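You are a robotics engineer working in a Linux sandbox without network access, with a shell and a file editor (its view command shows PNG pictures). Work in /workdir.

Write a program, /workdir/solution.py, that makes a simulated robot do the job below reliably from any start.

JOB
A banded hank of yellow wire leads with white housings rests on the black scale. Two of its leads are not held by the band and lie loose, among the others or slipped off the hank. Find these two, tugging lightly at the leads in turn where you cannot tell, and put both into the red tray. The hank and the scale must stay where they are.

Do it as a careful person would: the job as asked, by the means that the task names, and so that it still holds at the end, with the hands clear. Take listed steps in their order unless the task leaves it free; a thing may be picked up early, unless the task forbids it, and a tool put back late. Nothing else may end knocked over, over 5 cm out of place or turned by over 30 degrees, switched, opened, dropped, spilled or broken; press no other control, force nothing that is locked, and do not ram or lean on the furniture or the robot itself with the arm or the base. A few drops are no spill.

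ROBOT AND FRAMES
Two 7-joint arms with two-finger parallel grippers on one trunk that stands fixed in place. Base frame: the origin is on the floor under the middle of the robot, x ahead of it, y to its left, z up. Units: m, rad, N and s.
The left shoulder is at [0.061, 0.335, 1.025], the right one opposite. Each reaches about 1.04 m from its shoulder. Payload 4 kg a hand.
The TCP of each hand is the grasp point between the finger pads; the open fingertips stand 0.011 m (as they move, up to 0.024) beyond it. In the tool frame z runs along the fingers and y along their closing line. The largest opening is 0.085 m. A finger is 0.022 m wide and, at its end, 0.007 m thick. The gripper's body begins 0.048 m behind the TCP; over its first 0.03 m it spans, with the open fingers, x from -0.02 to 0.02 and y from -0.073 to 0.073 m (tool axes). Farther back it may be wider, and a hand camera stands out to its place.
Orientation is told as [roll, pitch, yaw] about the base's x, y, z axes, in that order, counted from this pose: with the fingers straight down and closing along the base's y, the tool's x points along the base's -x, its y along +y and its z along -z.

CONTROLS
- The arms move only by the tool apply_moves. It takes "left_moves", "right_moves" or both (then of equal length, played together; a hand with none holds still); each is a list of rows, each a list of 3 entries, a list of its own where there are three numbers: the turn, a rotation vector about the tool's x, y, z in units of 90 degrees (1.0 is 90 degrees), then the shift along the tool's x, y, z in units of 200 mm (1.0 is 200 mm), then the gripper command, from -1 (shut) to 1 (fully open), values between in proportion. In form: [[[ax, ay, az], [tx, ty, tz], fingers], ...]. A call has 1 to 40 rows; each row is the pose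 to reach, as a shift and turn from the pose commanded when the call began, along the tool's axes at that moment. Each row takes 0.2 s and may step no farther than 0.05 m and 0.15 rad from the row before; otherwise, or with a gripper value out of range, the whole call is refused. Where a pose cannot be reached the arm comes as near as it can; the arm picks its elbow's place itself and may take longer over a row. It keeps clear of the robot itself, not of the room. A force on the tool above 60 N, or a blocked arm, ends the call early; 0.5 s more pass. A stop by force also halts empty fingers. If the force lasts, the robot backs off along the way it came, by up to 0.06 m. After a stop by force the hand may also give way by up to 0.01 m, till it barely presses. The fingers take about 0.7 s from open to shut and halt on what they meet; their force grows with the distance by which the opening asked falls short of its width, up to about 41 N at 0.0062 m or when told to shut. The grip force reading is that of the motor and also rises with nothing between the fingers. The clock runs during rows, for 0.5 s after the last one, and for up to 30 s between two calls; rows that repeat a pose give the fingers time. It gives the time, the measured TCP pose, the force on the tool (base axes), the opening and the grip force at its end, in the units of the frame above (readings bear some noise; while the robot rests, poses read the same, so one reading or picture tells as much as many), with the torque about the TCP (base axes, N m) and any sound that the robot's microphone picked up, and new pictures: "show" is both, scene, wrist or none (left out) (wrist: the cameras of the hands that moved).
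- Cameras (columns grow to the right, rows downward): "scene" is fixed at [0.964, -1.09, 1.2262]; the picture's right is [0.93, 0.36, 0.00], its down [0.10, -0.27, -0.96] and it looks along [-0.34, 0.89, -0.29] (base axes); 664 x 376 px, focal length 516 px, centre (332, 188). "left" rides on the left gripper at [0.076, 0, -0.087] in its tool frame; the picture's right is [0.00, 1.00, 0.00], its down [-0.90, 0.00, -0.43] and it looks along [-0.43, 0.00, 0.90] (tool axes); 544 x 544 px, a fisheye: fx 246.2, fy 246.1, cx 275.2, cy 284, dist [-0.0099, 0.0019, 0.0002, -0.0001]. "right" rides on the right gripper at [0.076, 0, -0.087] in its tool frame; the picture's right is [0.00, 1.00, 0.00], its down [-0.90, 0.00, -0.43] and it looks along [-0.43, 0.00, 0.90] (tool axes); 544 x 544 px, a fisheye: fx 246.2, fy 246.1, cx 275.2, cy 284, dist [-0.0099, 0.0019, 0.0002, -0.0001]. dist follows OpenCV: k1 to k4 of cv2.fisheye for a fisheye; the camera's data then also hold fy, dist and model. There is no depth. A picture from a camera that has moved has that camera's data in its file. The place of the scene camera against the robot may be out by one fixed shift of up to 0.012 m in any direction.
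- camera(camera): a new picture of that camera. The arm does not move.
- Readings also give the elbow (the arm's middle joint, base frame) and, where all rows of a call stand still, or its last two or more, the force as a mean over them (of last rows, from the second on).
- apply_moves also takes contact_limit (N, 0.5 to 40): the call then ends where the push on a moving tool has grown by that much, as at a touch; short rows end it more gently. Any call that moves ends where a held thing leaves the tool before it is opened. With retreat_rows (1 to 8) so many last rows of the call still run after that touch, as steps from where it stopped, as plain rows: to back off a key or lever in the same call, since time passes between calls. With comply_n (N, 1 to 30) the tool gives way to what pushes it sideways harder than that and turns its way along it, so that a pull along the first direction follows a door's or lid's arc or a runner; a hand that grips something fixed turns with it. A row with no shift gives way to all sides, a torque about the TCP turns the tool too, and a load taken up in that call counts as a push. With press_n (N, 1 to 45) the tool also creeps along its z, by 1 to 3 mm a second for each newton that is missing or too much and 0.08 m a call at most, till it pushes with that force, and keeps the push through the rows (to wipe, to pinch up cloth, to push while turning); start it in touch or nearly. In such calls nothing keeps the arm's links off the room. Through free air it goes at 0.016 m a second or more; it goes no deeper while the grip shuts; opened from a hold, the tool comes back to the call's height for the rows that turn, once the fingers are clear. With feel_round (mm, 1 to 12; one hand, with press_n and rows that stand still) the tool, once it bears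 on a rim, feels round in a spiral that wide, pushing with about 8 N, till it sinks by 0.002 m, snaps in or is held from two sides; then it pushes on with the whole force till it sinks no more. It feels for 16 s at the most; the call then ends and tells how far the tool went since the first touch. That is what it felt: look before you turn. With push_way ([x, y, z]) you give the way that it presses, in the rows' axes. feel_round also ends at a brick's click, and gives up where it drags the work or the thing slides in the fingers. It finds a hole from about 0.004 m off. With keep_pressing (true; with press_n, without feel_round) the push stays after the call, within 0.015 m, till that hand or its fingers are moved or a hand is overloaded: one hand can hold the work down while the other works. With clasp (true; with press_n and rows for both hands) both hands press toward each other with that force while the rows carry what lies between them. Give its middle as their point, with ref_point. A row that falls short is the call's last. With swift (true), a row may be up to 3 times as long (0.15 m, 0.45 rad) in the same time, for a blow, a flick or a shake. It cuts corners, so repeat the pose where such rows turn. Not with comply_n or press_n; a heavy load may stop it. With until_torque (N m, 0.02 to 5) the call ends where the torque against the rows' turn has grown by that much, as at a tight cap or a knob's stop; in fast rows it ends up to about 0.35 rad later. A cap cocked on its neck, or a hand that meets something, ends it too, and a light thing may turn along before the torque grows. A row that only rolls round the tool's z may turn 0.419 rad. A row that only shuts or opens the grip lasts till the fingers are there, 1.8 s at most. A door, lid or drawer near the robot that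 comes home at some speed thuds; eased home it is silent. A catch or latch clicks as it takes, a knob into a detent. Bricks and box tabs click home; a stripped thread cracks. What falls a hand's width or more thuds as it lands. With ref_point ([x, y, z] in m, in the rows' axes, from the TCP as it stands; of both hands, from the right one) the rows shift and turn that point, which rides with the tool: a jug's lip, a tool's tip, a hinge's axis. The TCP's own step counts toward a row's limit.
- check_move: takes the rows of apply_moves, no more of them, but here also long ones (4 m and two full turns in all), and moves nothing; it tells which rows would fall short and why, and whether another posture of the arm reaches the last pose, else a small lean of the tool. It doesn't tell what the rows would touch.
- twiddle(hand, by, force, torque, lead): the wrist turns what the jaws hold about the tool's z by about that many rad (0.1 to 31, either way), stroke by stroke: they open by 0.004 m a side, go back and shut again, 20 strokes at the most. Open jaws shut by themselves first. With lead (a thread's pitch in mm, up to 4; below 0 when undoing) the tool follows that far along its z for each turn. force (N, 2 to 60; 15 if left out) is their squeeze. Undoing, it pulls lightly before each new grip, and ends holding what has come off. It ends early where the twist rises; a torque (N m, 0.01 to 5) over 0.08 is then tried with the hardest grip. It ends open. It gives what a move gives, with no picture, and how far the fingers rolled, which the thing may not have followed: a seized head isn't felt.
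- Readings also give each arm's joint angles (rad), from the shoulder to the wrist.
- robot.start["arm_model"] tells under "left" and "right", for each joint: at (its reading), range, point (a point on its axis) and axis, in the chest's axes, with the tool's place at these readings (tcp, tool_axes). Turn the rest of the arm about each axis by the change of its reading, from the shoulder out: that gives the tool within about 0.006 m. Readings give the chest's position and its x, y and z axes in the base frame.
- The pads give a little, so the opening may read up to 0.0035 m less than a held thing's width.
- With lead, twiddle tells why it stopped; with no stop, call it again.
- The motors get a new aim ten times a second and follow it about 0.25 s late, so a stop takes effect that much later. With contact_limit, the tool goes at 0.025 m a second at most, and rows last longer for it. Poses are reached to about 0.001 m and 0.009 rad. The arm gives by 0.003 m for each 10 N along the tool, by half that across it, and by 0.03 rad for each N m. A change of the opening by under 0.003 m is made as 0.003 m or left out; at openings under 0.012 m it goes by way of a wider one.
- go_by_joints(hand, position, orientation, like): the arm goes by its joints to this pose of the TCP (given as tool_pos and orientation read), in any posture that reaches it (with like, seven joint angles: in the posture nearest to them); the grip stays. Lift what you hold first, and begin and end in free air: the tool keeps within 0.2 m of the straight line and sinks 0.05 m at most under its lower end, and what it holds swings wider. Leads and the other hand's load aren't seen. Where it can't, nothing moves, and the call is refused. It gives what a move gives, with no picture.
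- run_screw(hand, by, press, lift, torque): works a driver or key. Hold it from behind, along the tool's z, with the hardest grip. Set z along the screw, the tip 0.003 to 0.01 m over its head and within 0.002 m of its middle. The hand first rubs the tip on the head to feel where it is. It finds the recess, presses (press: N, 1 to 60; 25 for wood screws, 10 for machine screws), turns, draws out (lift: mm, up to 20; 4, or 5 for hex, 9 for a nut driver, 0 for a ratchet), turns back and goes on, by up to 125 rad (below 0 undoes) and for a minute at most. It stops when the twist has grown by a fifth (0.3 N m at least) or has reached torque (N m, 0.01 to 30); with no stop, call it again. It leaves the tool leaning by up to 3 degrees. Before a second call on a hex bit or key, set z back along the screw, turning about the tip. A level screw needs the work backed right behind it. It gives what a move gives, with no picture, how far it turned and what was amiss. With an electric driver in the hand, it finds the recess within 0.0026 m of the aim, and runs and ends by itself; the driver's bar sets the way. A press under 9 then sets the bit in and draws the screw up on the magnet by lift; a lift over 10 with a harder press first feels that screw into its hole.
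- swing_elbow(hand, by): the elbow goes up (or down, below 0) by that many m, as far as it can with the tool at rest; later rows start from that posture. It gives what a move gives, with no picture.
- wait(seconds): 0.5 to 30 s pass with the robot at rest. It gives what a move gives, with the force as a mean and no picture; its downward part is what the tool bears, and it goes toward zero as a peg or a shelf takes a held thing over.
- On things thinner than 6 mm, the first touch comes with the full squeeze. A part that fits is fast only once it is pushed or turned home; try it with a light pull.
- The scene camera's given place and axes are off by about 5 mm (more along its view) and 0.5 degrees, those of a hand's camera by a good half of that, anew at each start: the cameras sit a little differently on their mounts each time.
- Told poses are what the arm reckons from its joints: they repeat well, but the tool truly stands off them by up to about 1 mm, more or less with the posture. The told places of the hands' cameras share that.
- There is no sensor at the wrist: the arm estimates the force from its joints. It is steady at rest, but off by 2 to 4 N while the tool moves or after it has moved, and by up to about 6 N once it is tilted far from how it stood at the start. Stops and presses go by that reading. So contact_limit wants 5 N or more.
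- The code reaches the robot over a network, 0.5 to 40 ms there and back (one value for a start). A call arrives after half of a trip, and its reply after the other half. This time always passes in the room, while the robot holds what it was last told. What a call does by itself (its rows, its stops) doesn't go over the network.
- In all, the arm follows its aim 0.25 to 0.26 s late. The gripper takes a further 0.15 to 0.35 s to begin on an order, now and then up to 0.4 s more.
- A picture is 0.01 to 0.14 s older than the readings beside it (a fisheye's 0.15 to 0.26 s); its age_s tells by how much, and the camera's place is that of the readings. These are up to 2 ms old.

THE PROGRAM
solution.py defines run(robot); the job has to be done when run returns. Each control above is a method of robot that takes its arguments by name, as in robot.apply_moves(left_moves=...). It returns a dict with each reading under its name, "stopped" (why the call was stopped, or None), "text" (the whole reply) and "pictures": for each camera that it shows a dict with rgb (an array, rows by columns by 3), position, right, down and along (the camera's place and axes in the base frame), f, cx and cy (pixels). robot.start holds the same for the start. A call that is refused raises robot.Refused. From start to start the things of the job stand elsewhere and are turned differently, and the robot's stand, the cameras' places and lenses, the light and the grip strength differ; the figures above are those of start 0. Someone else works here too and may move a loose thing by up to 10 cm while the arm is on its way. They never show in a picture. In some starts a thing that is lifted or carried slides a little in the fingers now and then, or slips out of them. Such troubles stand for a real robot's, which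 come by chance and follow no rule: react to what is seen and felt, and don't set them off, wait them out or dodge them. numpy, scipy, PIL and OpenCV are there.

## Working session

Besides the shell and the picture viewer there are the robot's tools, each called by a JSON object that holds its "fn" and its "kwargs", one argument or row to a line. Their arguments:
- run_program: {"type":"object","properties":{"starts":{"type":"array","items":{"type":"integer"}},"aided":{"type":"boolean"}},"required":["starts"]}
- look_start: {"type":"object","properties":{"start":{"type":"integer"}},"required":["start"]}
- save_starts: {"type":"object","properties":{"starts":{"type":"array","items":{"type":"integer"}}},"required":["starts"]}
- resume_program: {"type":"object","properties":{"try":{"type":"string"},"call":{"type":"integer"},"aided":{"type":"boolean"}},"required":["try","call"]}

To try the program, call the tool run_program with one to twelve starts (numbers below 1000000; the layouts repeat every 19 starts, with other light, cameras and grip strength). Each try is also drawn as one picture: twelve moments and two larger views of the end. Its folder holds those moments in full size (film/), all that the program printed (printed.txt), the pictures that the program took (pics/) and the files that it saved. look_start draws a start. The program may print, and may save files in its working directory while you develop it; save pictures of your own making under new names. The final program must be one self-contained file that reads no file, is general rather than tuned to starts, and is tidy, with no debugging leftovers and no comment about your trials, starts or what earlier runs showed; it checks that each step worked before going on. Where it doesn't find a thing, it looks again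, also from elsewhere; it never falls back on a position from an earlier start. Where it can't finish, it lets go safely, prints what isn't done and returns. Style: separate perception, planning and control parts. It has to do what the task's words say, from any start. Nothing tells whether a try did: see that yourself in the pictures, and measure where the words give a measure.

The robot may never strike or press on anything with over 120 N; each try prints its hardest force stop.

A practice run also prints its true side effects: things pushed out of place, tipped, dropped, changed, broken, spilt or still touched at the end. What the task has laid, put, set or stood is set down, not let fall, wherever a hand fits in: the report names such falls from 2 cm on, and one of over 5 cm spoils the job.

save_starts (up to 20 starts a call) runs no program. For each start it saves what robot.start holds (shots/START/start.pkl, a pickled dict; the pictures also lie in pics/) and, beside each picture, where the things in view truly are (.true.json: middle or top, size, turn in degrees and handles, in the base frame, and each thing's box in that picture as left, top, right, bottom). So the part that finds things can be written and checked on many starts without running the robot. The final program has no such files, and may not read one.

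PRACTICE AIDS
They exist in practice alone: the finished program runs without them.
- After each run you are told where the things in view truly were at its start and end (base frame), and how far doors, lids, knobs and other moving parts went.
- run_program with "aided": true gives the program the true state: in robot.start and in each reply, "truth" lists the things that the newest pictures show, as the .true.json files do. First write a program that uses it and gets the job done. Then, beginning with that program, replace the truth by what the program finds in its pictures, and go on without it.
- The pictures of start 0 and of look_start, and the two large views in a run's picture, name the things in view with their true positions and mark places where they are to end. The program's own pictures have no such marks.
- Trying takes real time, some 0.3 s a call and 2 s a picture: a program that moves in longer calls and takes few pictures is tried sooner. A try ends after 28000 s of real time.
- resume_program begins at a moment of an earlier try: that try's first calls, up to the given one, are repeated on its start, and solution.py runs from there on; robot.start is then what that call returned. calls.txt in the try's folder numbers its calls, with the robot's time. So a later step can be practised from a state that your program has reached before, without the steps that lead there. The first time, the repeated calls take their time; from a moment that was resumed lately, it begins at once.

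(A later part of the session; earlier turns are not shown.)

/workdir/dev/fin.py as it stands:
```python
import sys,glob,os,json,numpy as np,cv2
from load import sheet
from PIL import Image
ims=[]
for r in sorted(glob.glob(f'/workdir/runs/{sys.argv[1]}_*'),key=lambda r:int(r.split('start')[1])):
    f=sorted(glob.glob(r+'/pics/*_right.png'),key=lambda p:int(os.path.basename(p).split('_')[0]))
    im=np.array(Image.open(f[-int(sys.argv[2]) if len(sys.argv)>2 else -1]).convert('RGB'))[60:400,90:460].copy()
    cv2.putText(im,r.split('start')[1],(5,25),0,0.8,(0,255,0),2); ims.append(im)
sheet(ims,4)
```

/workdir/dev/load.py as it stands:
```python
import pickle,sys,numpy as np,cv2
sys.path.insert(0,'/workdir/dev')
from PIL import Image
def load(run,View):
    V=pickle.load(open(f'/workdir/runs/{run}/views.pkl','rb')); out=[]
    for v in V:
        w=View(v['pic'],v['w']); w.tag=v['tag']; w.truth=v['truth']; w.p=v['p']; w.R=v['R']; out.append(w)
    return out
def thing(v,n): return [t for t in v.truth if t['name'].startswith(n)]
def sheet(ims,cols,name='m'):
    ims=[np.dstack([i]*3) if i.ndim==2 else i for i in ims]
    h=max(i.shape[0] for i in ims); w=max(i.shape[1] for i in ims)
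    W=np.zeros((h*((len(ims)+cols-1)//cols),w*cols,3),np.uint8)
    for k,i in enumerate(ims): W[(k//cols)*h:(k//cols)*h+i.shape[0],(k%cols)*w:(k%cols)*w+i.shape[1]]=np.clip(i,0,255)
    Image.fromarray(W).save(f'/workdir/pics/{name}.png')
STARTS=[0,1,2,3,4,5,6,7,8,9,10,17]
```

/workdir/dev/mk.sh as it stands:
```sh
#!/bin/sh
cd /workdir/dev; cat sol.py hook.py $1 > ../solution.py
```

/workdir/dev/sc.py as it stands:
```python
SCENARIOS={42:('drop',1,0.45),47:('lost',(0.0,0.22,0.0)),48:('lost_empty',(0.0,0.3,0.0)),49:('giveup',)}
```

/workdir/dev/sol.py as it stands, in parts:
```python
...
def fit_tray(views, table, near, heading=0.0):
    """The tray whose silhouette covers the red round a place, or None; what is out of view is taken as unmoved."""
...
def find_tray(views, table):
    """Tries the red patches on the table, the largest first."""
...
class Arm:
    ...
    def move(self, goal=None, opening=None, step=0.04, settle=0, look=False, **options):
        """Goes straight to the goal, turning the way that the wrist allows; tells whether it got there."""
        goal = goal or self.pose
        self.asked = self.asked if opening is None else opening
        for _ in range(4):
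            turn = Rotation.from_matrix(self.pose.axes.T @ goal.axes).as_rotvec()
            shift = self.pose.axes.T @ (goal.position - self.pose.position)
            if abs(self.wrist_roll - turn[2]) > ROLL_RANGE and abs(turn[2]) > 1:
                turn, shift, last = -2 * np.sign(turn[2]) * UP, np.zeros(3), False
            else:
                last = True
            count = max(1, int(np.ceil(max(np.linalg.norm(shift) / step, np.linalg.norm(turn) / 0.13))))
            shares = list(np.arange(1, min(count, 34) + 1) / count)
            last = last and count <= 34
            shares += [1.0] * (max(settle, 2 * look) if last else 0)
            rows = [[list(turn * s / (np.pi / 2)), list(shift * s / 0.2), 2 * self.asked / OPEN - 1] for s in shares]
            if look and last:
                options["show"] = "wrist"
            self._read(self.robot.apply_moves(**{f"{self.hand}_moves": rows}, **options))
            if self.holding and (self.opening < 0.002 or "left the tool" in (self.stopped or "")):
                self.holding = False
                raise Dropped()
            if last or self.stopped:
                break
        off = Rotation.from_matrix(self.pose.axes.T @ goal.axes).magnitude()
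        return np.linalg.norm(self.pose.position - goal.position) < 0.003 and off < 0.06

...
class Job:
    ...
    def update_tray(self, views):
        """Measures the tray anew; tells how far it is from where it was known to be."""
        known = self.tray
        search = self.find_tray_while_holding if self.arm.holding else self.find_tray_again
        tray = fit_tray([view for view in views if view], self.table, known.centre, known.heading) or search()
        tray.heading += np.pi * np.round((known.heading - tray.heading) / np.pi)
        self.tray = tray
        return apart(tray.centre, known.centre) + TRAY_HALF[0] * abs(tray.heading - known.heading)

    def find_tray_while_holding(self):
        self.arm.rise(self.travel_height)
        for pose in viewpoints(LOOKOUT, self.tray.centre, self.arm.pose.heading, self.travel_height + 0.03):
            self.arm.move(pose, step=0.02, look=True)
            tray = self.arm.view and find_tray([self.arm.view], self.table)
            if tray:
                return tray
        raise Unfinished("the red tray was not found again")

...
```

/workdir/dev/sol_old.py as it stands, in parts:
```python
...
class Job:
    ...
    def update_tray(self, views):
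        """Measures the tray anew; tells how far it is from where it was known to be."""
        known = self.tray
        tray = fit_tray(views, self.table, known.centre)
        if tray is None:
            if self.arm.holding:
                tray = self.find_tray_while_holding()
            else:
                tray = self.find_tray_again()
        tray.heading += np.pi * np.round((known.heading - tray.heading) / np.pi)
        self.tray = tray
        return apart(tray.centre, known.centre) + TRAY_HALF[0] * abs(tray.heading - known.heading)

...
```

```bash
cd /workdir/dev; python - <<'E'
s=open('sol.py').read()
def rep(a,b):
    global s
    assert s.count(a)==1,(s.count(a),a)
    s=s.replace(a,b)
rep("fit_tray([view for view in views if view], self.table","fit_tray(views, self.table")
rep('''            if look and last:
                options["show"] = "wrist"
''','')
rep('''        self.asked = self.asked if opening is None else opening
''','''        self.asked = self.asked if opening is None else opening
        if look:
            options["show"] = "wrist"
''')
rep("            tray = self.arm.view and find_tray([self.arm.view], self.table)\n","            tray = find_tray([self.arm.view], self.table)\n")
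open('sol.py','w').write(s)
E
./mk.sh "sc.py trouble.py"; python -c "import sol"
```

```text
(no output)
```

{"fn": "run_program", "kwargs": {
  "starts": [42,47,48,49]
}}

```text
start 42: the program ran to its end; ended at 279 s after 137 calls; force stops 0; side effects: none; picture: runs/013_start42/film.png
truly, at the start (base frame, m): flexible wire lead middle [0.772, -0.139, 0.792], turned -38.0 degrees; rework tray middle [0.754, 0.068, 0.763], turned 153.0 degrees; flexible wire lead middle [0.724, -0.064, 0.788], turned -87.0 degrees; banded lead hank middle [0.835, -0.1, 0.787], turned -90.0 degrees; parts scale middle [0.8, -0.11, 0.759], turned -90.0 degrees; parts scale tare button middle [0.714, -0.165, 0.769], slid to -0.0 (shut 0.0, open 0.002)
truly, at the end (base frame, m): flexible wire lead middle [0.739, -0.012, 0.757], turned -82.0 degrees; rework tray middle [0.754, 0.068, 0.763], turned 153.0 degrees; flexible wire lead middle [0.706, 0.109, 0.759], turned -138.0 degrees; banded lead hank middle [0.842, -0.1, 0.787], turned -89.0 degrees; parts scale middle [0.8, -0.11, 0.759], turned -90.0 degrees; parts scale tare button middle [0.714, -0.165, 0.769], slid to -0.0 (shut 0.0, open 0.002); checker test key middle [0.988, 0.015, 0.794], slid to -0.0 (shut 0.0, open 0.003); clip checker middle [1.015, 0.015, 0.778], turned -90.0 degrees; checker power switch middle [0.988, 0.053, 0.791], turned to -12.0 degrees (shut -12.0, open 12.0); pass tray middle [0.903, 0.153, 0.763], turned -90.0 degrees
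truly, parts that move: parts scale tare button slides from 0 (shut) to 2 (open) mm: -0 at the start, -0 to -0 on the way, -0 at the end; checker test key slides from 0 (shut) to 3 (open) mm: -0 at the start, -0 to -0 on the way, -0 at the end; checker power switch turns from -12 (shut) to 12 (open) degrees: -12 at the start, -12 to -12 on the way, -12 at the end
scenario ('drop', 1, 0.45)
A lead slipped out of the fingers; looking for it.
Not done: 1 of 2 loose leads are in the red tray; a lead that lies off the hank could not be gripped.

start 47: the program ran to its end; ended at 200 s after 101 calls; force stops 0; side effects: none; picture: runs/013_start47/film.png
truly, at the start (base frame, m): flexible wire lead middle [0.772, -0.139, 0.792], turned -38.0 degrees; rework tray middle [0.711, 0.078, 0.763], turned 163.0 degrees; flexible wire lead middle [0.724, -0.064, 0.788], turned -87.0 degrees; banded lead hank middle [0.835, -0.1, 0.787], turned -90.0 degrees; parts scale middle [0.8, -0.11, 0.759], turned -90.0 degrees; parts scale tare button middle [0.714, -0.165, 0.769], slid to -0.0 (shut 0.0, open 0.002)
truly, at the end (base frame, m): flexible wire lead middle [0.668, 0.17, 0.759], turned -130.0 degrees; rework tray middle [0.722, 0.138, 0.763], turned 163.0 degrees; flexible wire lead middle [0.659, 0.146, 0.759], turned -89.0 degrees; banded lead hank middle [0.835, -0.1, 0.787], turned -90.0 degrees; parts scale middle [0.8, -0.11, 0.759], turned -90.0 degrees; pass tray middle [0.903, 0.153, 0.763], turned -90.0 degrees; parts scale tare button middle [0.714, -0.165, 0.769], slid to -0.0 (shut 0.0, open 0.002); checker power switch middle [0.988, 0.053, 0.791], turned to -12.0 degrees (shut -12.0, open 12.0); checker test key middle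 [0.988, 0.015, 0.794], slid to -0.0 (shut 0.0, open 0.003); clip checker middle [1.015, 0.015, 0.778], turned -90.0 degrees
truly, parts that move: parts scale tare button slides from 0 (shut) to 2 (open) mm: -0 at the start, -0 to -0 on the way, -0 at the end; checker test key slides from 0 (shut) to 3 (open) mm: -0 at the start, -0 to -0 on the way, -0 at the end; checker power switch turns from -12 (shut) to 12 (open) degrees: -12 at the start, -12 to -12 on the way, -12 at the end
scenario ('lost', (0.0, 0.22, 0.0))
Both loose leads are in the red tray.

start 48: the program ran to its end; ended at 217 s after 110 calls; force stops 0; side effects: none; picture: runs/013_start48/film.png
truly, at the start (base frame, m): flexible wire lead middle [0.772, -0.139, 0.792], turned -38.0 degrees; rework tray middle [0.703, 0.11, 0.763], turned 164.0 degrees; flexible wire lead middle [0.724, -0.064, 0.788], turned -87.0 degrees; banded lead hank middle [0.835, -0.1, 0.787], turned -90.0 degrees; parts scale middle [0.8, -0.11, 0.759], turned -90.0 degrees; parts scale tare button middle [0.714, -0.165, 0.769], slid to -0.0 (shut 0.0, open 0.002)
truly, at the end (base frame, m): flexible wire lead middle [0.647, 0.141, 0.759], turned -128.0 degrees; rework tray middle [0.703, 0.11, 0.763], turned 164.0 degrees; flexible wire lead middle [0.64, 0.112, 0.758], turned -88.0 degrees; banded lead hank middle [0.835, -0.1, 0.787], turned -90.0 degrees; parts scale middle [0.8, -0.11, 0.759], turned -90.0 degrees; parts scale tare button middle [0.714, -0.165, 0.769], slid to -0.0 (shut 0.0, open 0.002); pass tray middle [0.903, 0.153, 0.763], turned -90.0 degrees; checker power switch middle [0.988, 0.053, 0.791], turned to -12.0 degrees (shut -12.0, open 12.0); checker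 test key middle [0.988, 0.015, 0.794], slid to -0.0 (shut 0.0, open 0.003); clip checker middle [1.015, 0.015, 0.778], turned -90.0 degrees
truly, parts that move: parts scale tare button slides from 0 (shut) to 2 (open) mm: -0 at the start, -0 to -0 on the way, -0 at the end; checker test key slides from 0 (shut) to 3 (open) mm: -0 at the start, -0 to -0 on the way, -0 at the end; checker power switch turns from -12 (shut) to 12 (open) degrees: -12 at the start, -12 to -12 on the way, -12 at the end
scenario ('lost_empty', (0.0, 0.3, 0.0))
Both loose leads are in the red tray.

start 49: the program ran to its end; ended at 66 s after 27 calls; force stops 0; side effects: none; picture: runs/013_start49/film.png
truly, at the start (base frame, m): flexible wire lead middle [0.722, -0.139, 0.792], turned -38.0 degrees; rework tray middle [0.74, 0.093, 0.763], turned 85.0 degrees; flexible wire lead middle [0.674, -0.064, 0.788], turned -87.0 degrees; banded lead hank middle [0.785, -0.1, 0.787], turned -90.0 degrees; parts scale middle [0.75, -0.11, 0.759], turned -90.0 degrees; parts scale tare button middle [0.664, -0.165, 0.769], slid to -0.0 (shut 0.0, open 0.002)
truly, at the end (base frame, m): flexible wire lead middle [0.715, -0.144, 0.791], turned -38.0 degrees; rework tray middle [0.74, 0.093, 0.763], turned 85.0 degrees; flexible wire lead middle [0.674, -0.064, 0.788], turned -88.0 degrees; banded lead hank middle [0.786, -0.1, 0.787], turned -91.0 degrees; parts scale middle [0.75, -0.11, 0.759], turned -90.0 degrees; parts scale tare button middle [0.664, -0.165, 0.769], slid to -0.0 (shut 0.0, open 0.002); checker test key middle [0.938, 0.015, 0.794], slid to -0.0 (shut 0.0, open 0.003); checker power switch middle [0.938, 0.053, 0.791], turned to -12.0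 degrees (shut -12.0, open 12.0); clip checker middle [0.965, 0.015, 0.778], turned -90.0 degrees; pass tray middle [0.853, 0.153, 0.763], turned -90.0 degrees
truly, parts that move: parts scale tare button slides from 0 (shut) to 2 (open) mm: -0 at the start, -0 to -0 on the way, -0 at the end; checker test key slides from 0 (shut) to 3 (open) mm: -0 at the start, -0 to -0 on the way, -0 at the end; checker power switch turns from -12 (shut) to 12 (open) degrees: -12 at the start, -12 to -12 on the way, -12 at the end
scenario ('giveup',)
Not done: 0 of 2 loose leads are in the red tray; forced.
```

```bash
cd /workdir/dev; python - <<'E'
import ast,re,collections
src=open('sol.py').read(); t=ast.parse(src)
loads=collections.Counter(n.id for n in ast.walk(t) if isinstance(n,ast.Name) and isinstance(n.ctx,ast.Load))
attrs=collections.Counter(n.attr for n in ast.walk(t) if isinstance(n,ast.Attribute) and isinstance(n.ctx,ast.Load))
for n in ast.walk(t):
    if isinstance(n,(ast.FunctionDef,ast.ClassDef)) and not loads[n.name] and not attrs[n.name] and not n.name.startswith('__'): print('unused def',n.name)
    if isinstance(n,ast.Attribute) and isinstance(n.ctx,ast.Store) and not attrs[n.attr]: print('unused attr',n.attr)
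    if isinstance(n,ast.FunctionDef):
        L={m.id for m in ast.walk(n) if isinstance(m,ast.Name) and isinstance(m.ctx,ast.Load)}
        for m in ast.walk(n):
            if isinstance(m,ast.Name) and isinstance(m.ctx,ast.Store) and m.id not in L and m.id!='_': print('unused local',n.name,m.id)
        for a in n.args.args:
            if a.arg not in L and a.arg!='self': print('unused arg',n.name,a.arg)
for n in t.body:
    if isinstance(n,ast.Assign):
        for m in ast.walk(n):
            if isinstance(m,ast.Name) and isinstance(m.ctx,ast.Store) and not loads[m.id]: print('unused const',m.id)
print([i for i,l in enumerate(src.splitlines(),1) if len(l)>120], re.findall(r'open\(|pickle|truth|import .*',src))
E
grep -n "#" sol.py | grep -v -- "-----"; sed -n '/^class Arm/,/^    def rise/p' sol.py; sed -n '/^    def do(self)/,/^    def clear_idle/p' sol.py; tail -14 sol.py
```

```text
unused def run
[] ['import itertools', 'import dataclass', 'import cv2', 'import numpy as np', 'import ndimage, optimize', 'import Rotation']
17:# The robot.
25:# The things.
60:# Perception: the camera
244:# Perception: table, hank and tray
375:# Perception: the leads
566:# Planning
569:# Camera places as (along, across, turn of the hand, pitch of the hand).
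732:# Control
class Arm:
    """One arm: straight moves of the tool, the fingers, and the hand's camera."""

    def __init__(self, robot, hand):
        self.robot, self.hand = robot, hand
        self.mount, self.bias, self.asked, self.holding = np.zeros(6), np.zeros(3), OPEN, False
        self._read(robot.start)

    def _read(self, reply):
        """Takes in a reply. Pictures tell the tool's place in the frame that the things are measured in."""
        axes = Rotation.from_euler("xyz", reply[f"{self.hand}_orientation"]).as_matrix() @ np.diag([-1.0, 1.0, -1.0])
        position = np.array(reply[f"{self.hand}_tool_pos"])
        self.opening, self.wrist_roll = reply[f"{self.hand}_opening"], reply[f"{self.hand}_joint angles"][6]
        self.stopped, self.view = reply["stopped"], None
        picture = (reply.get("pictures") or {}).get(self.hand)
        if picture:
            self.view = View(picture, self.opening, self.mount)
            self.bias = self.view.told_position - axes @ CAMERA_AT - position
        self.pose = Pose(position + self.bias, axes)

    def move(self, goal=None, opening=None, step=0.04, settle=0, look=False, **options):
        """Goes straight to the goal, turning the way that the wrist allows; tells whether it got there."""
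        goal = goal or self.pose
        self.asked = self.asked if opening is None else opening
        if look:
            options["show"] = "wrist"
        for _ in range(4):
            turn = Rotation.from_matrix(self.pose.axes.T @ goal.axes).as_rotvec()
            shift = self.pose.axes.T @ (goal.position - self.pose.position)
            if abs(self.wrist_roll - turn[2]) > ROLL_RANGE and abs(turn[2]) > 1:
                turn, shift, last = -2 * np.sign(turn[2]) * UP, np.zeros(3), False
            else:
                last = True
            count = max(1, int(np.ceil(max(np.linalg.norm(shift) / step, np.linalg.norm(turn) / 0.13))))
            shares = list(np.arange(1, min(count, 34) + 1) / count)
            last = last and count <= 34
            shares += [1.0] * (max(settle, 2 * look) if last else 0)
            rows = [[list(turn * s / (np.pi / 2)), list(shift * s / 0.2), 2 * self.asked / OPEN - 1] for s in shares]
            self._read(self.robot.apply_moves(**{f"{self.hand}_moves": rows}, **options))
            if self.holding and (self.opening < 0.002 or "left the tool" in (self.stopped or "")):
                self.holding = False
                raise Dropped()
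            if last or self.stopped:
                break
        off = Rotation.from_matrix(self.pose.axes.T @ goal.axes).magnitude()
        return np.linalg.norm(self.pose.position - goal.position) < 0.003 and off < 0.06

    def rise(self, z, **options):
    def do(self):
        self.clear_idle_arm()
        self.get_bearings()
        self.widen_search()
        tidyings = 0
        for _ in range(20):
            try:
                if self.untidy() and tidyings < 2:
                    tidyings += 1
                    self.tidy(self.untidy()[0])
                elif len(self.in_tray) >= LOOSE_LEADS:
                    return
                elif self.take(self.choose_lead()):
                    tidyings = 0
                    self.lay_down(free_berths(self.tray, self.in_tray)[0], whole=False)
                    self.delivered += 1
                else:
                    continue
            except Dropped:
                print("A lead slipped out of the fingers; looking for it.")
                self.likely_places = [self.arm.pose.position + 0.05 * level(self.arm.pose.heading)]
                self.widen_search()
                self.arm.let_go(AJAR)
            self.inspect_tray()
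        raise Unfinished("the attempts are used up")

    def clear_idle_arm(self):
            arm.move(opening=OPEN, settle=2)


def run(robot):
    job = Job(robot)
    try:
        job.do()
        print("Both loose leads are in the red tray.")
        if job.untidy():
            print("Not done: laying them in whole; some wire still reaches over the rim.")
    except (Unfinished, robot.Refused) as trouble:
        print(f"Not done: {len(job.in_tray)} of {LOOSE_LEADS} loose leads are in the red tray; {trouble}.")
    finally:
        job.withdraw()
```

```bash
cd /workdir; cp dev/sol.py solution.py; md5sum solution.py dev/sol.py; grep -c hook solution.py
```

```text
7101b9001597964c9f79942ce9e2aadc  solution.py
7101b9001597964c9f79942ce9e2aadc  dev/sol.py
0
```

{"fn": "run_program", "kwargs": {
  "starts": [19000,38001,57002,76003,95004,114005,133006,152007,171008,190009]
}}

```text
start 19000: the program ran to its end; ended at 193 s after 100 calls; force stops 0; side effects: none; picture: runs/014_start19000/film.png
truly, at the start (base frame, m): flexible wire lead middle [0.672, -0.189, 0.792], turned -38.0 degrees; rework tray middle [0.572, 0.069, 0.763], turned -142.0 degrees; flexible wire lead middle [0.624, -0.114, 0.788], turned -87.0 degrees; banded lead hank middle [0.735, -0.15, 0.787], turned -90.0 degrees; parts scale middle [0.7, -0.16, 0.759], turned -90.0 degrees; parts scale tare button middle [0.614, -0.215, 0.769], slid to -0.0 (shut 0.0, open 0.002)
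truly, at the end (base frame, m): flexible wire lead middle [0.533, 0.02, 0.759], turned -37.0 degrees; rework tray middle [0.572, 0.069, 0.763], turned -142.0 degrees; flexible wire lead middle [0.515, 0.044, 0.758], turned -68.0 degrees; banded lead hank middle [0.735, -0.15, 0.787], turned -90.0 degrees; parts scale middle [0.7, -0.16, 0.759], turned -90.0 degrees; parts scale tare button middle [0.614, -0.215, 0.769], slid to -0.0 (shut 0.0, open 0.002); pass tray middle [0.803, 0.103, 0.763], turned -90.0 degrees; checker test key middle [0.888, -0.035, 0.794], slid to -0.0 (shut 0.0, open 0.003); checker power switch middle [0.888, 0.003, 0.791], turned to -12.0 degrees (shut -12.0, open 12.0); clip checker middle [0.915, -0.035, 0.778], turned -90.0 degrees
truly, parts that move: parts scale tare button slides from 0 (shut) to 2 (open) mm: -0 at the start, -0 to -0 on the way, -0 at the end; checker test key slides from 0 (shut) to 3 (open) mm: -0 at the start, -0 to -0 on the way, -0 at the end; checker power switch turns from -12 (shut) to 12 (open) degrees: -12 at the start, -12 to -12 on the way, -12 at the end
Both loose leads are in the red tray.

start 38001: the program ran to its end; ended at 200 s after 101 calls; force stops 0; side effects: none; picture: runs/014_start38001/film.png
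truly, at the start (base frame, m): flexible wire lead middle [0.722, -0.139, 0.792], turned -38.0 degrees; rework tray middle [0.684, 0.087, 0.763], turned 95.0 degrees; flexible wire lead middle [0.674, -0.064, 0.788], turned -87.0 degrees; banded lead hank middle [0.785, -0.1, 0.787], turned -90.0 degrees; parts scale middle [0.75, -0.11, 0.759], turned -90.0 degrees; parts scale tare button middle [0.664, -0.165, 0.769], slid to -0.0 (shut 0.0, open 0.002)
truly, at the end (base frame, m): flexible wire lead middle [0.635, 0.009, 0.759], turned 18.0 degrees; rework tray middle [0.617, 0.069, 0.763], turned 94.0 degrees; flexible wire lead middle [0.606, 0.007, 0.758], turned -11.0 degrees; banded lead hank middle [0.785, -0.1, 0.787], turned -90.0 degrees; parts scale middle [0.75, -0.11, 0.759], turned -90.0 degrees; parts scale tare button middle [0.664, -0.165, 0.769], slid to -0.0 (shut 0.0, open 0.002); pass tray middle [0.853, 0.153, 0.763], turned -90.0 degrees; checker test key middle [0.938, 0.015, 0.794], slid to -0.0 (shut 0.0, open 0.003); checker power switch middle [0.938, 0.053, 0.791], turned to -12.0 degrees (shut -12.0, open 12.0); clip checker middle [0.965, 0.015, 0.778], turned -90.0 degrees
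truly, parts that move: parts scale tare button slides from 0 (shut) to 2 (open) mm: -0 at the start, -0 to -0 on the way, -0 at the end; checker test key slides from 0 (shut) to 3 (open) mm: -0 at the start, -0 to -0 on the way, -0 at the end; checker power switch turns from -12 (shut) to 12 (open) degrees: -12 at the start, -12 to -12 on the way, -12 at the end
Both loose leads are in the red tray.

start 57002: the program ran to its end; ended at 201 s after 100 calls; force stops 0; side effects: none; picture: runs/014_start57002/film.png
truly, at the start (base frame, m): flexible wire lead middle [0.772, -0.189, 0.792], turned -38.0 degrees; rework tray middle [0.714, 0.046, 0.763], turned -41.0 degrees; flexible wire lead middle [0.724, -0.114, 0.788], turned -87.0 degrees; banded lead hank middle [0.835, -0.15, 0.787], turned -90.0 degrees; parts scale middle [0.8, -0.16, 0.759], turned -90.0 degrees; parts scale tare button middle [0.714, -0.215, 0.769], slid to -0.0 (shut 0.0, open 0.002)
truly, at the end (base frame, m): flexible wire lead middle [0.681, 0.103, 0.759], turned -155.0 degrees; rework tray middle [0.714, 0.046, 0.763], turned -41.0 degrees; flexible wire lead middle [0.659, 0.078, 0.758], turned -110.0 degrees; banded lead hank middle [0.835, -0.15, 0.787], turned -92.0 degrees; parts scale middle [0.8, -0.16, 0.759], turned -90.0 degrees; parts scale tare button middle [0.714, -0.215, 0.769], slid to -0.0 (shut 0.0, open 0.002); pass tray middle [0.903, 0.103, 0.763], turned -90.0 degrees; checker power switch middle [0.988, 0.003, 0.791], turned to -12.0 degrees (shut -12.0, open 12.0); checker test key middle [0.988, -0.035, 0.794], slid to -0.0 (shut 0.0, open 0.003); clip checker middle [1.015, -0.035, 0.778], turned -90.0 degrees
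truly, parts that move: parts scale tare button slides from 0 (shut) to 2 (open) mm: -0 at the start, -0 to -0 on the way, -0 at the end; checker test key slides from 0 (shut) to 3 (open) mm: -0 at the start, -0 to -0 on the way, -0 at the end; checker power switch turns from -12 (shut) to 12 (open) degrees: -12 at the start, -12 to -12 on the way, -12 at the end
Both loose leads are in the red tray.

start 76003: the program ran to its end; ended at 199 s after 100 calls; force stops 0; side effects: none; picture: runs/014_start76003/film.png
truly, at the start (base frame, m): flexible wire lead middle [0.722, -0.138, 0.792], turned -38.0 degrees; rework tray middle [0.73, 0.103, 0.763], turned -96.0 degrees; flexible wire lead middle [0.674, -0.064, 0.788], turned -87.0 degrees; banded lead hank middle [0.785, -0.099, 0.787], turned -90.0 degrees; parts scale middle [0.75, -0.11, 0.759], turned -90.0 degrees; parts scale tare button middle [0.664, -0.165, 0.769], slid to -0.0 (shut 0.0, open 0.002)
truly, at the end (base frame, m): flexible wire lead middle [0.74, 0.04, 0.759], turned 9.0 degrees; rework tray middle [0.73, 0.103, 0.763], turned -96.0 degrees; flexible wire lead middle [0.71, 0.042, 0.758], turned -24.0 degrees; banded lead hank middle [0.785, -0.099, 0.787], turned -90.0 degrees; parts scale middle [0.75, -0.11, 0.759], turned -90.0 degrees; checker test key middle [0.938, 0.015, 0.794], slid to -0.0 (shut 0.0, open 0.003); checker power switch middle [0.938, 0.053, 0.791], turned to -12.0 degrees (shut -12.0, open 12.0); pass tray middle [0.853, 0.153, 0.763], turned -90.0 degrees; clip checker middle [0.965, 0.015, 0.778], turned -90.0 degrees; parts scale tare button middle [0.664, -0.165, 0.769], slid to -0.0 (shut 0.0, open 0.002); insulating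 tape roll middle [1.15, 0.01, 0.763], turned -90.0 degrees; insulating tape roll middle [1.155, -0.057, 0.763], turned -90.0 degrees; smoky storage box middle [1.185, -0.065, 0.825], turned -90.0 degrees; small bag of terminal locks middle [1.126, 0.275, 0.759]; insulating tape roll middle [1.215, 0.015, 0.763], turned -90.0 degrees
truly, parts that move: parts scale tare button slides from 0 (shut) to 2 (open) mm: -0 at the start, -0 to -0 on the way, -0 at the end; checker test key slides from 0 (shut) to 3 (open) mm: -0 at the start, -0 to -0 on the way, -0 at the end; checker power switch turns from -12 (shut) to 12 (open) degrees: -12 at the start, -12 to -12 on the way, -12 at the end
Both loose leads are in the red tray.

start 95004: the program ran to its end; ended at 202 s after 100 calls; force stops 0; side effects: none; picture: runs/014_start95004/film.png
truly, at the start (base frame, m): flexible wire lead middle [0.772, -0.139, 0.792], turned -38.0 degrees; rework tray middle [0.754, 0.068, 0.763], turned 153.0 degrees; flexible wire lead middle [0.724, -0.064, 0.788], turned -87.0 degrees; banded lead hank middle [0.835, -0.1, 0.787], turned -90.0 degrees; parts scale middle [0.8, -0.11, 0.759], turned -90.0 degrees; parts scale tare button middle [0.714, -0.165, 0.769], slid to -0.0 (shut 0.0, open 0.002)
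truly, at the end (base frame, m): flexible wire lead middle [0.707, 0.112, 0.759], turned -140.0 degrees; rework tray middle [0.754, 0.068, 0.763], turned 153.0 degrees; flexible wire lead middle [0.693, 0.085, 0.758], turned -93.0 degrees; banded lead hank middle [0.835, -0.1, 0.787], turned -90.0 degrees; parts scale middle [0.8, -0.11, 0.759], turned -90.0 degrees; parts scale tare button middle [0.714, -0.165, 0.769], slid to -0.0 (shut 0.0, open 0.002); pass tray middle [0.903, 0.153, 0.763], turned -90.0 degrees; checker power switch middle [0.988, 0.053, 0.791], turned to -12.0 degrees (shut -12.0, open 12.0); checker test key middle [0.988, 0.015, 0.794], slid to -0.0 (shut 0.0, open 0.003); clip checker middle [1.015, 0.015, 0.778], turned -90.0 degrees
truly, parts that move: parts scale tare button slides from 0 (shut) to 2 (open) mm: -0 at the start, -0 to -0 on the way, -0 at the end; checker test key slides from 0 (shut) to 3 (open) mm: -0 at the start, -0 to -0 on the way, -0 at the end; checker power switch turns from -12 (shut) to 12 (open) degrees: -12 at the start, -12 to -12 on the way, -12 at the end
Both loose leads are in the red tray.

start 114005: the program ran to its end; ended at 219 s after 110 calls; force stops 0; side effects: none; picture: runs/014_start114005/film.png
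truly, at the start (base frame, m): flexible wire lead middle [0.722, -0.139, 0.792], turned -38.0 degrees; rework tray middle [0.629, 0.082, 0.763], turned -132.0 degrees; flexible wire lead middle [0.674, -0.064, 0.788], turned -87.0 degrees; banded lead hank middle [0.785, -0.1, 0.787], turned -90.0 degrees; parts scale middle [0.75, -0.11, 0.759], turned -90.0 degrees; parts scale tare button middle [0.664, -0.165, 0.769], slid to -0.0 (shut 0.0, open 0.002)
truly, at the end (base frame, m): flexible wire lead middle [0.6, 0.027, 0.759], turned -29.0 degrees; rework tray middle [0.629, 0.082, 0.763], turned -132.0 degrees; flexible wire lead middle [0.579, 0.045, 0.758], turned -60.0 degrees; banded lead hank middle [0.786, -0.1, 0.787], turned -90.0 degrees; parts scale middle [0.75, -0.11, 0.759], turned -90.0 degrees; parts scale tare button middle [0.664, -0.165, 0.769], slid to -0.0 (shut 0.0, open 0.002); pass tray middle [0.853, 0.153, 0.763], turned -90.0 degrees; checker test key middle [0.938, 0.015, 0.794], slid to -0.0 (shut 0.0, open 0.003); checker power switch middle [0.938, 0.053, 0.791], turned to -12.0 degrees (shut -12.0, open 12.0); clip checker middle [0.965, 0.015, 0.778], turned -90.0 degrees
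truly, parts that move: parts scale tare button slides from 0 (shut) to 2 (open) mm: -0 at the start, -0 to -0 on the way, -0 at the end; checker test key slides from 0 (shut) to 3 (open) mm: -0 at the start, -0 to -0 on the way, -0 at the end; checker power switch turns from -12 (shut) to 12 (open) degrees: -12 at the start, -12 to -12 on the way, -12 at the end
Both loose leads are in the red tray.

start 133006: the program ran to its end; ended at 195 s after 100 calls; force stops 0; side effects: none; picture: runs/014_start133006/film.png
truly, at the start (base frame, m): flexible wire lead middle [0.722, -0.139, 0.792], turned -38.0 degrees; rework tray middle [0.631, 0.105, 0.763], turned -124.0 degrees; flexible wire lead middle [0.674, -0.064, 0.788], turned -87.0 degrees; banded lead hank middle [0.785, -0.1, 0.787], turned -90.0 degrees; parts scale middle [0.75, -0.11, 0.759], turned -90.0 degrees; parts scale tare button middle [0.664, -0.165, 0.769], slid to -0.0 (shut 0.0, open 0.002)
truly, at the end (base frame, m): flexible wire lead middle [0.609, 0.045, 0.759], turned -20.0 degrees; rework tray middle [0.631, 0.105, 0.763], turned -124.0 degrees; flexible wire lead middle [0.583, 0.061, 0.758], turned -53.0 degrees; banded lead hank middle [0.785, -0.1, 0.787], turned -90.0 degrees; parts scale middle [0.75, -0.11, 0.759], turned -90.0 degrees; parts scale tare button middle [0.664, -0.165, 0.769], slid to -0.0 (shut 0.0, open 0.002); pass tray middle [0.853, 0.153, 0.763], turned -90.0 degrees; checker test key middle [0.938, 0.015, 0.794], slid to -0.0 (shut 0.0, open 0.003); checker power switch middle [0.938, 0.053, 0.791], turned to -12.0 degrees (shut -12.0, open 12.0); clip checker middle [0.965, 0.015, 0.778], turned -90.0 degrees
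truly, parts that move: parts scale tare button slides from 0 (shut) to 2 (open) mm: -0 at the start, -0 to -0 on the way, -0 at the end; checker test key slides from 0 (shut) to 3 (open) mm: -0 at the start, -0 to -0 on the way, -0 at the end; checker power switch turns from -12 (shut) to 12 (open) degrees: -12 at the start, -12 to -12 on the way, -12 at the end
Both loose leads are in the red tray.

start 152007: the program ran to its end; ended at 194 s after 100 calls; force stops 0; side effects: none; picture: runs/014_start152007/film.png
truly, at the start (base frame, m): flexible wire lead middle [0.722, -0.089, 0.792], turned -38.0 degrees; rework tray middle [0.598, 0.183, 0.763], turned -107.0 degrees; flexible wire lead middle [0.674, -0.014, 0.788], turned -87.0 degrees; banded lead hank middle [0.785, -0.05, 0.787], turned -90.0 degrees; parts scale middle [0.75, -0.06, 0.759], turned -90.0 degrees; parts scale tare button middle [0.664, -0.115, 0.769], slid to -0.0 (shut 0.0, open 0.002)
truly, at the end (base frame, m): flexible wire lead middle [0.593, 0.12, 0.759], turned -4.0 degrees; rework tray middle [0.598, 0.183, 0.763], turned -107.0 degrees; flexible wire lead middle [0.565, 0.128, 0.758], turned -33.0 degrees; banded lead hank middle [0.785, -0.05, 0.787], turned -90.0 degrees; parts scale middle [0.75, -0.06, 0.759], turned -90.0 degrees; parts scale tare button middle [0.664, -0.115, 0.769], slid to -0.0 (shut 0.0, open 0.002); pass tray middle [0.853, 0.203, 0.763], turned -90.0 degrees; checker test key middle [0.938, 0.065, 0.794], slid to -0.0 (shut 0.0, open 0.003); checker power switch middle [0.938, 0.103, 0.791], turned to -12.0 degrees (shut -12.0, open 12.0); clip checker middle [0.965, 0.065, 0.778], turned -90.0 degrees
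truly, parts that move: parts scale tare button slides from 0 (shut) to 2 (open) mm: -0 at the start, -0 to -0 on the way, -0 at the end; checker test key slides from 0 (shut) to 3 (open) mm: -0 at the start, -0 to -0 on the way, -0 at the end; checker power switch turns from -12 (shut) to 12 (open) degrees: -12 at the start, -12 to -12 on the way, -12 at the end
Both loose leads are in the red tray.

start 171008: the program ran to its end; ended at 196 s after 100 calls; force stops 0; side effects: none; picture: runs/014_start171008/film.png
truly, at the start (base frame, m): flexible wire lead middle [0.722, -0.139, 0.792], turned -38.0 degrees; rework tray middle [0.634, 0.129, 0.763], turned -27.0 degrees; flexible wire lead middle [0.674, -0.064, 0.788], turned -87.0 degrees; banded lead hank middle [0.785, -0.1, 0.787], turned -90.0 degrees; parts scale middle [0.75, -0.11, 0.759], turned -90.0 degrees; parts scale tare button middle [0.664, -0.165, 0.769], slid to -0.0 (shut 0.0, open 0.002); pass tray middle [0.853, 0.153, 0.763], turned -90.0 degrees
truly, at the end (base frame, m): flexible wire lead middle [0.588, 0.171, 0.759], turned -140.0 degrees; rework tray middle [0.634, 0.129, 0.763], turned -27.0 degrees; flexible wire lead middle [0.573, 0.146, 0.76], turned -98.0 degrees; banded lead hank middle [0.785, -0.1, 0.787], turned -90.0 degrees; parts scale middle [0.75, -0.11, 0.759], turned -90.0 degrees; parts scale tare button middle [0.664, -0.165, 0.769], slid to -0.0 (shut 0.0, open 0.002); pass tray middle [0.853, 0.153, 0.763], turned -90.0 degrees; checker power switch middle [0.938, 0.053, 0.791], turned to -12.0 degrees (shut -12.0, open 12.0); checker test key middle [0.938, 0.015, 0.794], slid to -0.0 (shut 0.0, open 0.003)
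truly, parts that move: parts scale tare button slides from 0 (shut) to 2 (open) mm: -0 at the start, -0 to -0 on the way, -0 at the end; checker test key slides from 0 (shut) to 3 (open) mm: -0 at the start, -0 to -0 on the way, -0 at the end; checker power switch turns from -12 (shut) to 12 (open) degrees: -12 at the start, -12 to -12 on the way, -12 at the end
Both loose leads are in the red tray.

start 190009: the program ran to its end; ended at 201 s after 100 calls; force stops 0; side effects: none; picture: runs/014_start190009/film.png
truly, at the start (base frame, m): flexible wire lead middle [0.772, -0.139, 0.792], turned -38.0 degrees; rework tray middle [0.711, 0.078, 0.763], turned 163.0 degrees; flexible wire lead middle [0.724, -0.064, 0.788], turned -87.0 degrees; banded lead hank middle [0.835, -0.1, 0.787], turned -90.0 degrees; parts scale middle [0.8, -0.11, 0.759], turned -90.0 degrees; parts scale tare button middle [0.714, -0.165, 0.769], slid to -0.0 (shut 0.0, open 0.002)
truly, at the end (base frame, m): flexible wire lead middle [0.656, 0.109, 0.759], turned -130.0 degrees; rework tray middle [0.711, 0.078, 0.763], turned 163.0 degrees; flexible wire lead middle [0.647, 0.081, 0.758], turned -87.0 degrees; banded lead hank middle [0.835, -0.1, 0.787], turned -90.0 degrees; parts scale middle [0.8, -0.11, 0.759], turned -90.0 degrees; parts scale tare button middle [0.714, -0.165, 0.769], slid to -0.0 (shut 0.0, open 0.002); pass tray middle [0.903, 0.153, 0.763], turned -90.0 degrees; checker power switch middle [0.988, 0.053, 0.791], turned to -12.0 degrees (shut -12.0, open 12.0); checker test key middle [0.988, 0.015, 0.794], slid to -0.0 (shut 0.0, open 0.003); clip checker middle [1.015, 0.015, 0.778], turned -90.0 degrees
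truly, parts that move: parts scale tare button slides from 0 (shut) to 2 (open) mm: -0 at the start, -0 to -0 on the way, -0 at the end; checker test key slides from 0 (shut) to 3 (open) mm: -0 at the start, -0 to -0 on the way, -0 at the end; checker power switch turns from -12 (shut) to 12 (open) degrees: -12 at the start, -12 to -12 on the way, -12 at the end
Both loose leads are in the red tray.
```

```bash
cd /workdir/dev; python fin.py 014; cut -c1-110 ../runs/014_start114005/calls.txt | sed -n '1,3p;14,30p'; ls ../runs/014_start114005/pics | grep right.png | tr '\n' ' '
```

```text
1 2.7 s apply_moves
2 8.1 s apply_moves
3 9.7 s apply_moves
14 32.9 s apply_moves
15 46.3 s apply_moves
16 47.9 s apply_moves
17 49.1 s apply_moves
18 50.0 s apply_moves
19 51.0 s apply_moves
20 53.1 s apply_moves
21 54.5 s apply_moves
22 56.0 s apply_moves
23 57.0 s apply_moves
24 60.3 s apply_moves
25 61.9 s apply_moves
26 64.0 s apply_moves
27 65.6 s apply_moves
28 67.2 s apply_moves
29 69.2 s apply_moves
30 70.6 s apply_moves
000_right.png 002_right.png 004_right.png 005_right.png 006_right.png 007_right.png 009_right.png 010_right.png 011_right.png 013_right.png 014_right.png 015_right.png 016_right.png 018_right.png 022_right.png 027_right.png 028_right.png 030_right.png 032_right.png 033_right.png 037_right.png 038_right.png 039_right.png 041_right.png 042_right.png 043_right.png 047_right.png 053_right.png 055_right.png 059_right.png 060_right.png 061_right.png 062_right.png 064_right.png 065_right.png 068_right.png 069_right.png 070_right.png 071_right.png 073_right.png 074_right.png 075_right.png 076_right.png 078_right.png 082_right.png 087_right.png 088_right.png 090_right.png 091_right.png 093_right.png 096_right.png 097_right.png 099_right.png 100_right.png 101_right.png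 102_right.png 106_right.png 108_right.png 109_right.png 110_right.png 111_right.png 113_right.png 114_right.png 117_right.png 123_right.png 124_right.png 128_right.png 129_right.png 130_right.png 131_right.png 132_right.png 133_right.png 
```

View /workdir/pics/m.png

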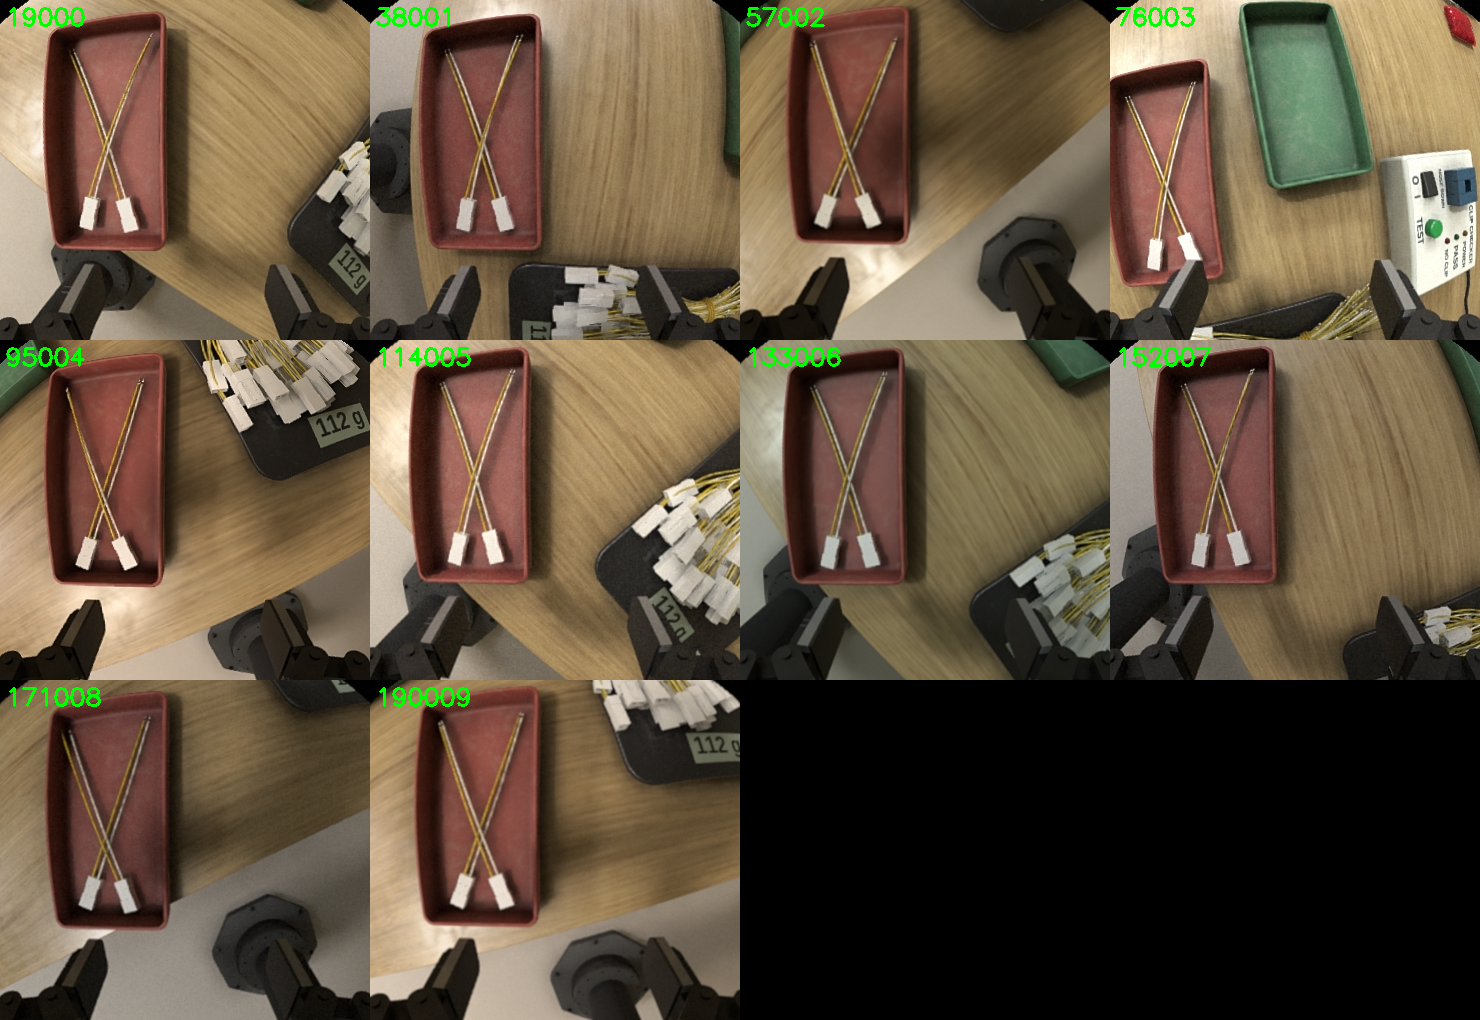

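```bash
cd /workdir/dev; python - <<'E'
import cv2,numpy as np,glob,os
from PIL import Image
from load import sheet
f=sorted(glob.glob('/workdir/runs/014_start114005/pics/*_right.png'))
ims=[]
for n in (43,47,53,55,65,99,108,109,114,117,123,124):
    im=np.array(Image.open([p for p in f if int(os.path.basename(p)[:3])==n][0]).convert('RGB'))[60:400,110:440].copy(); cv2.putText(im,str(n),(5,25),0,0.8,(0,255,0),2); ims.append(cv2.resize(im,None,fx=0.75,fy=0.75,interpolation=cv2.INTER_AREA))
sheet(ims,6)
E
```

```text
(no output)
```

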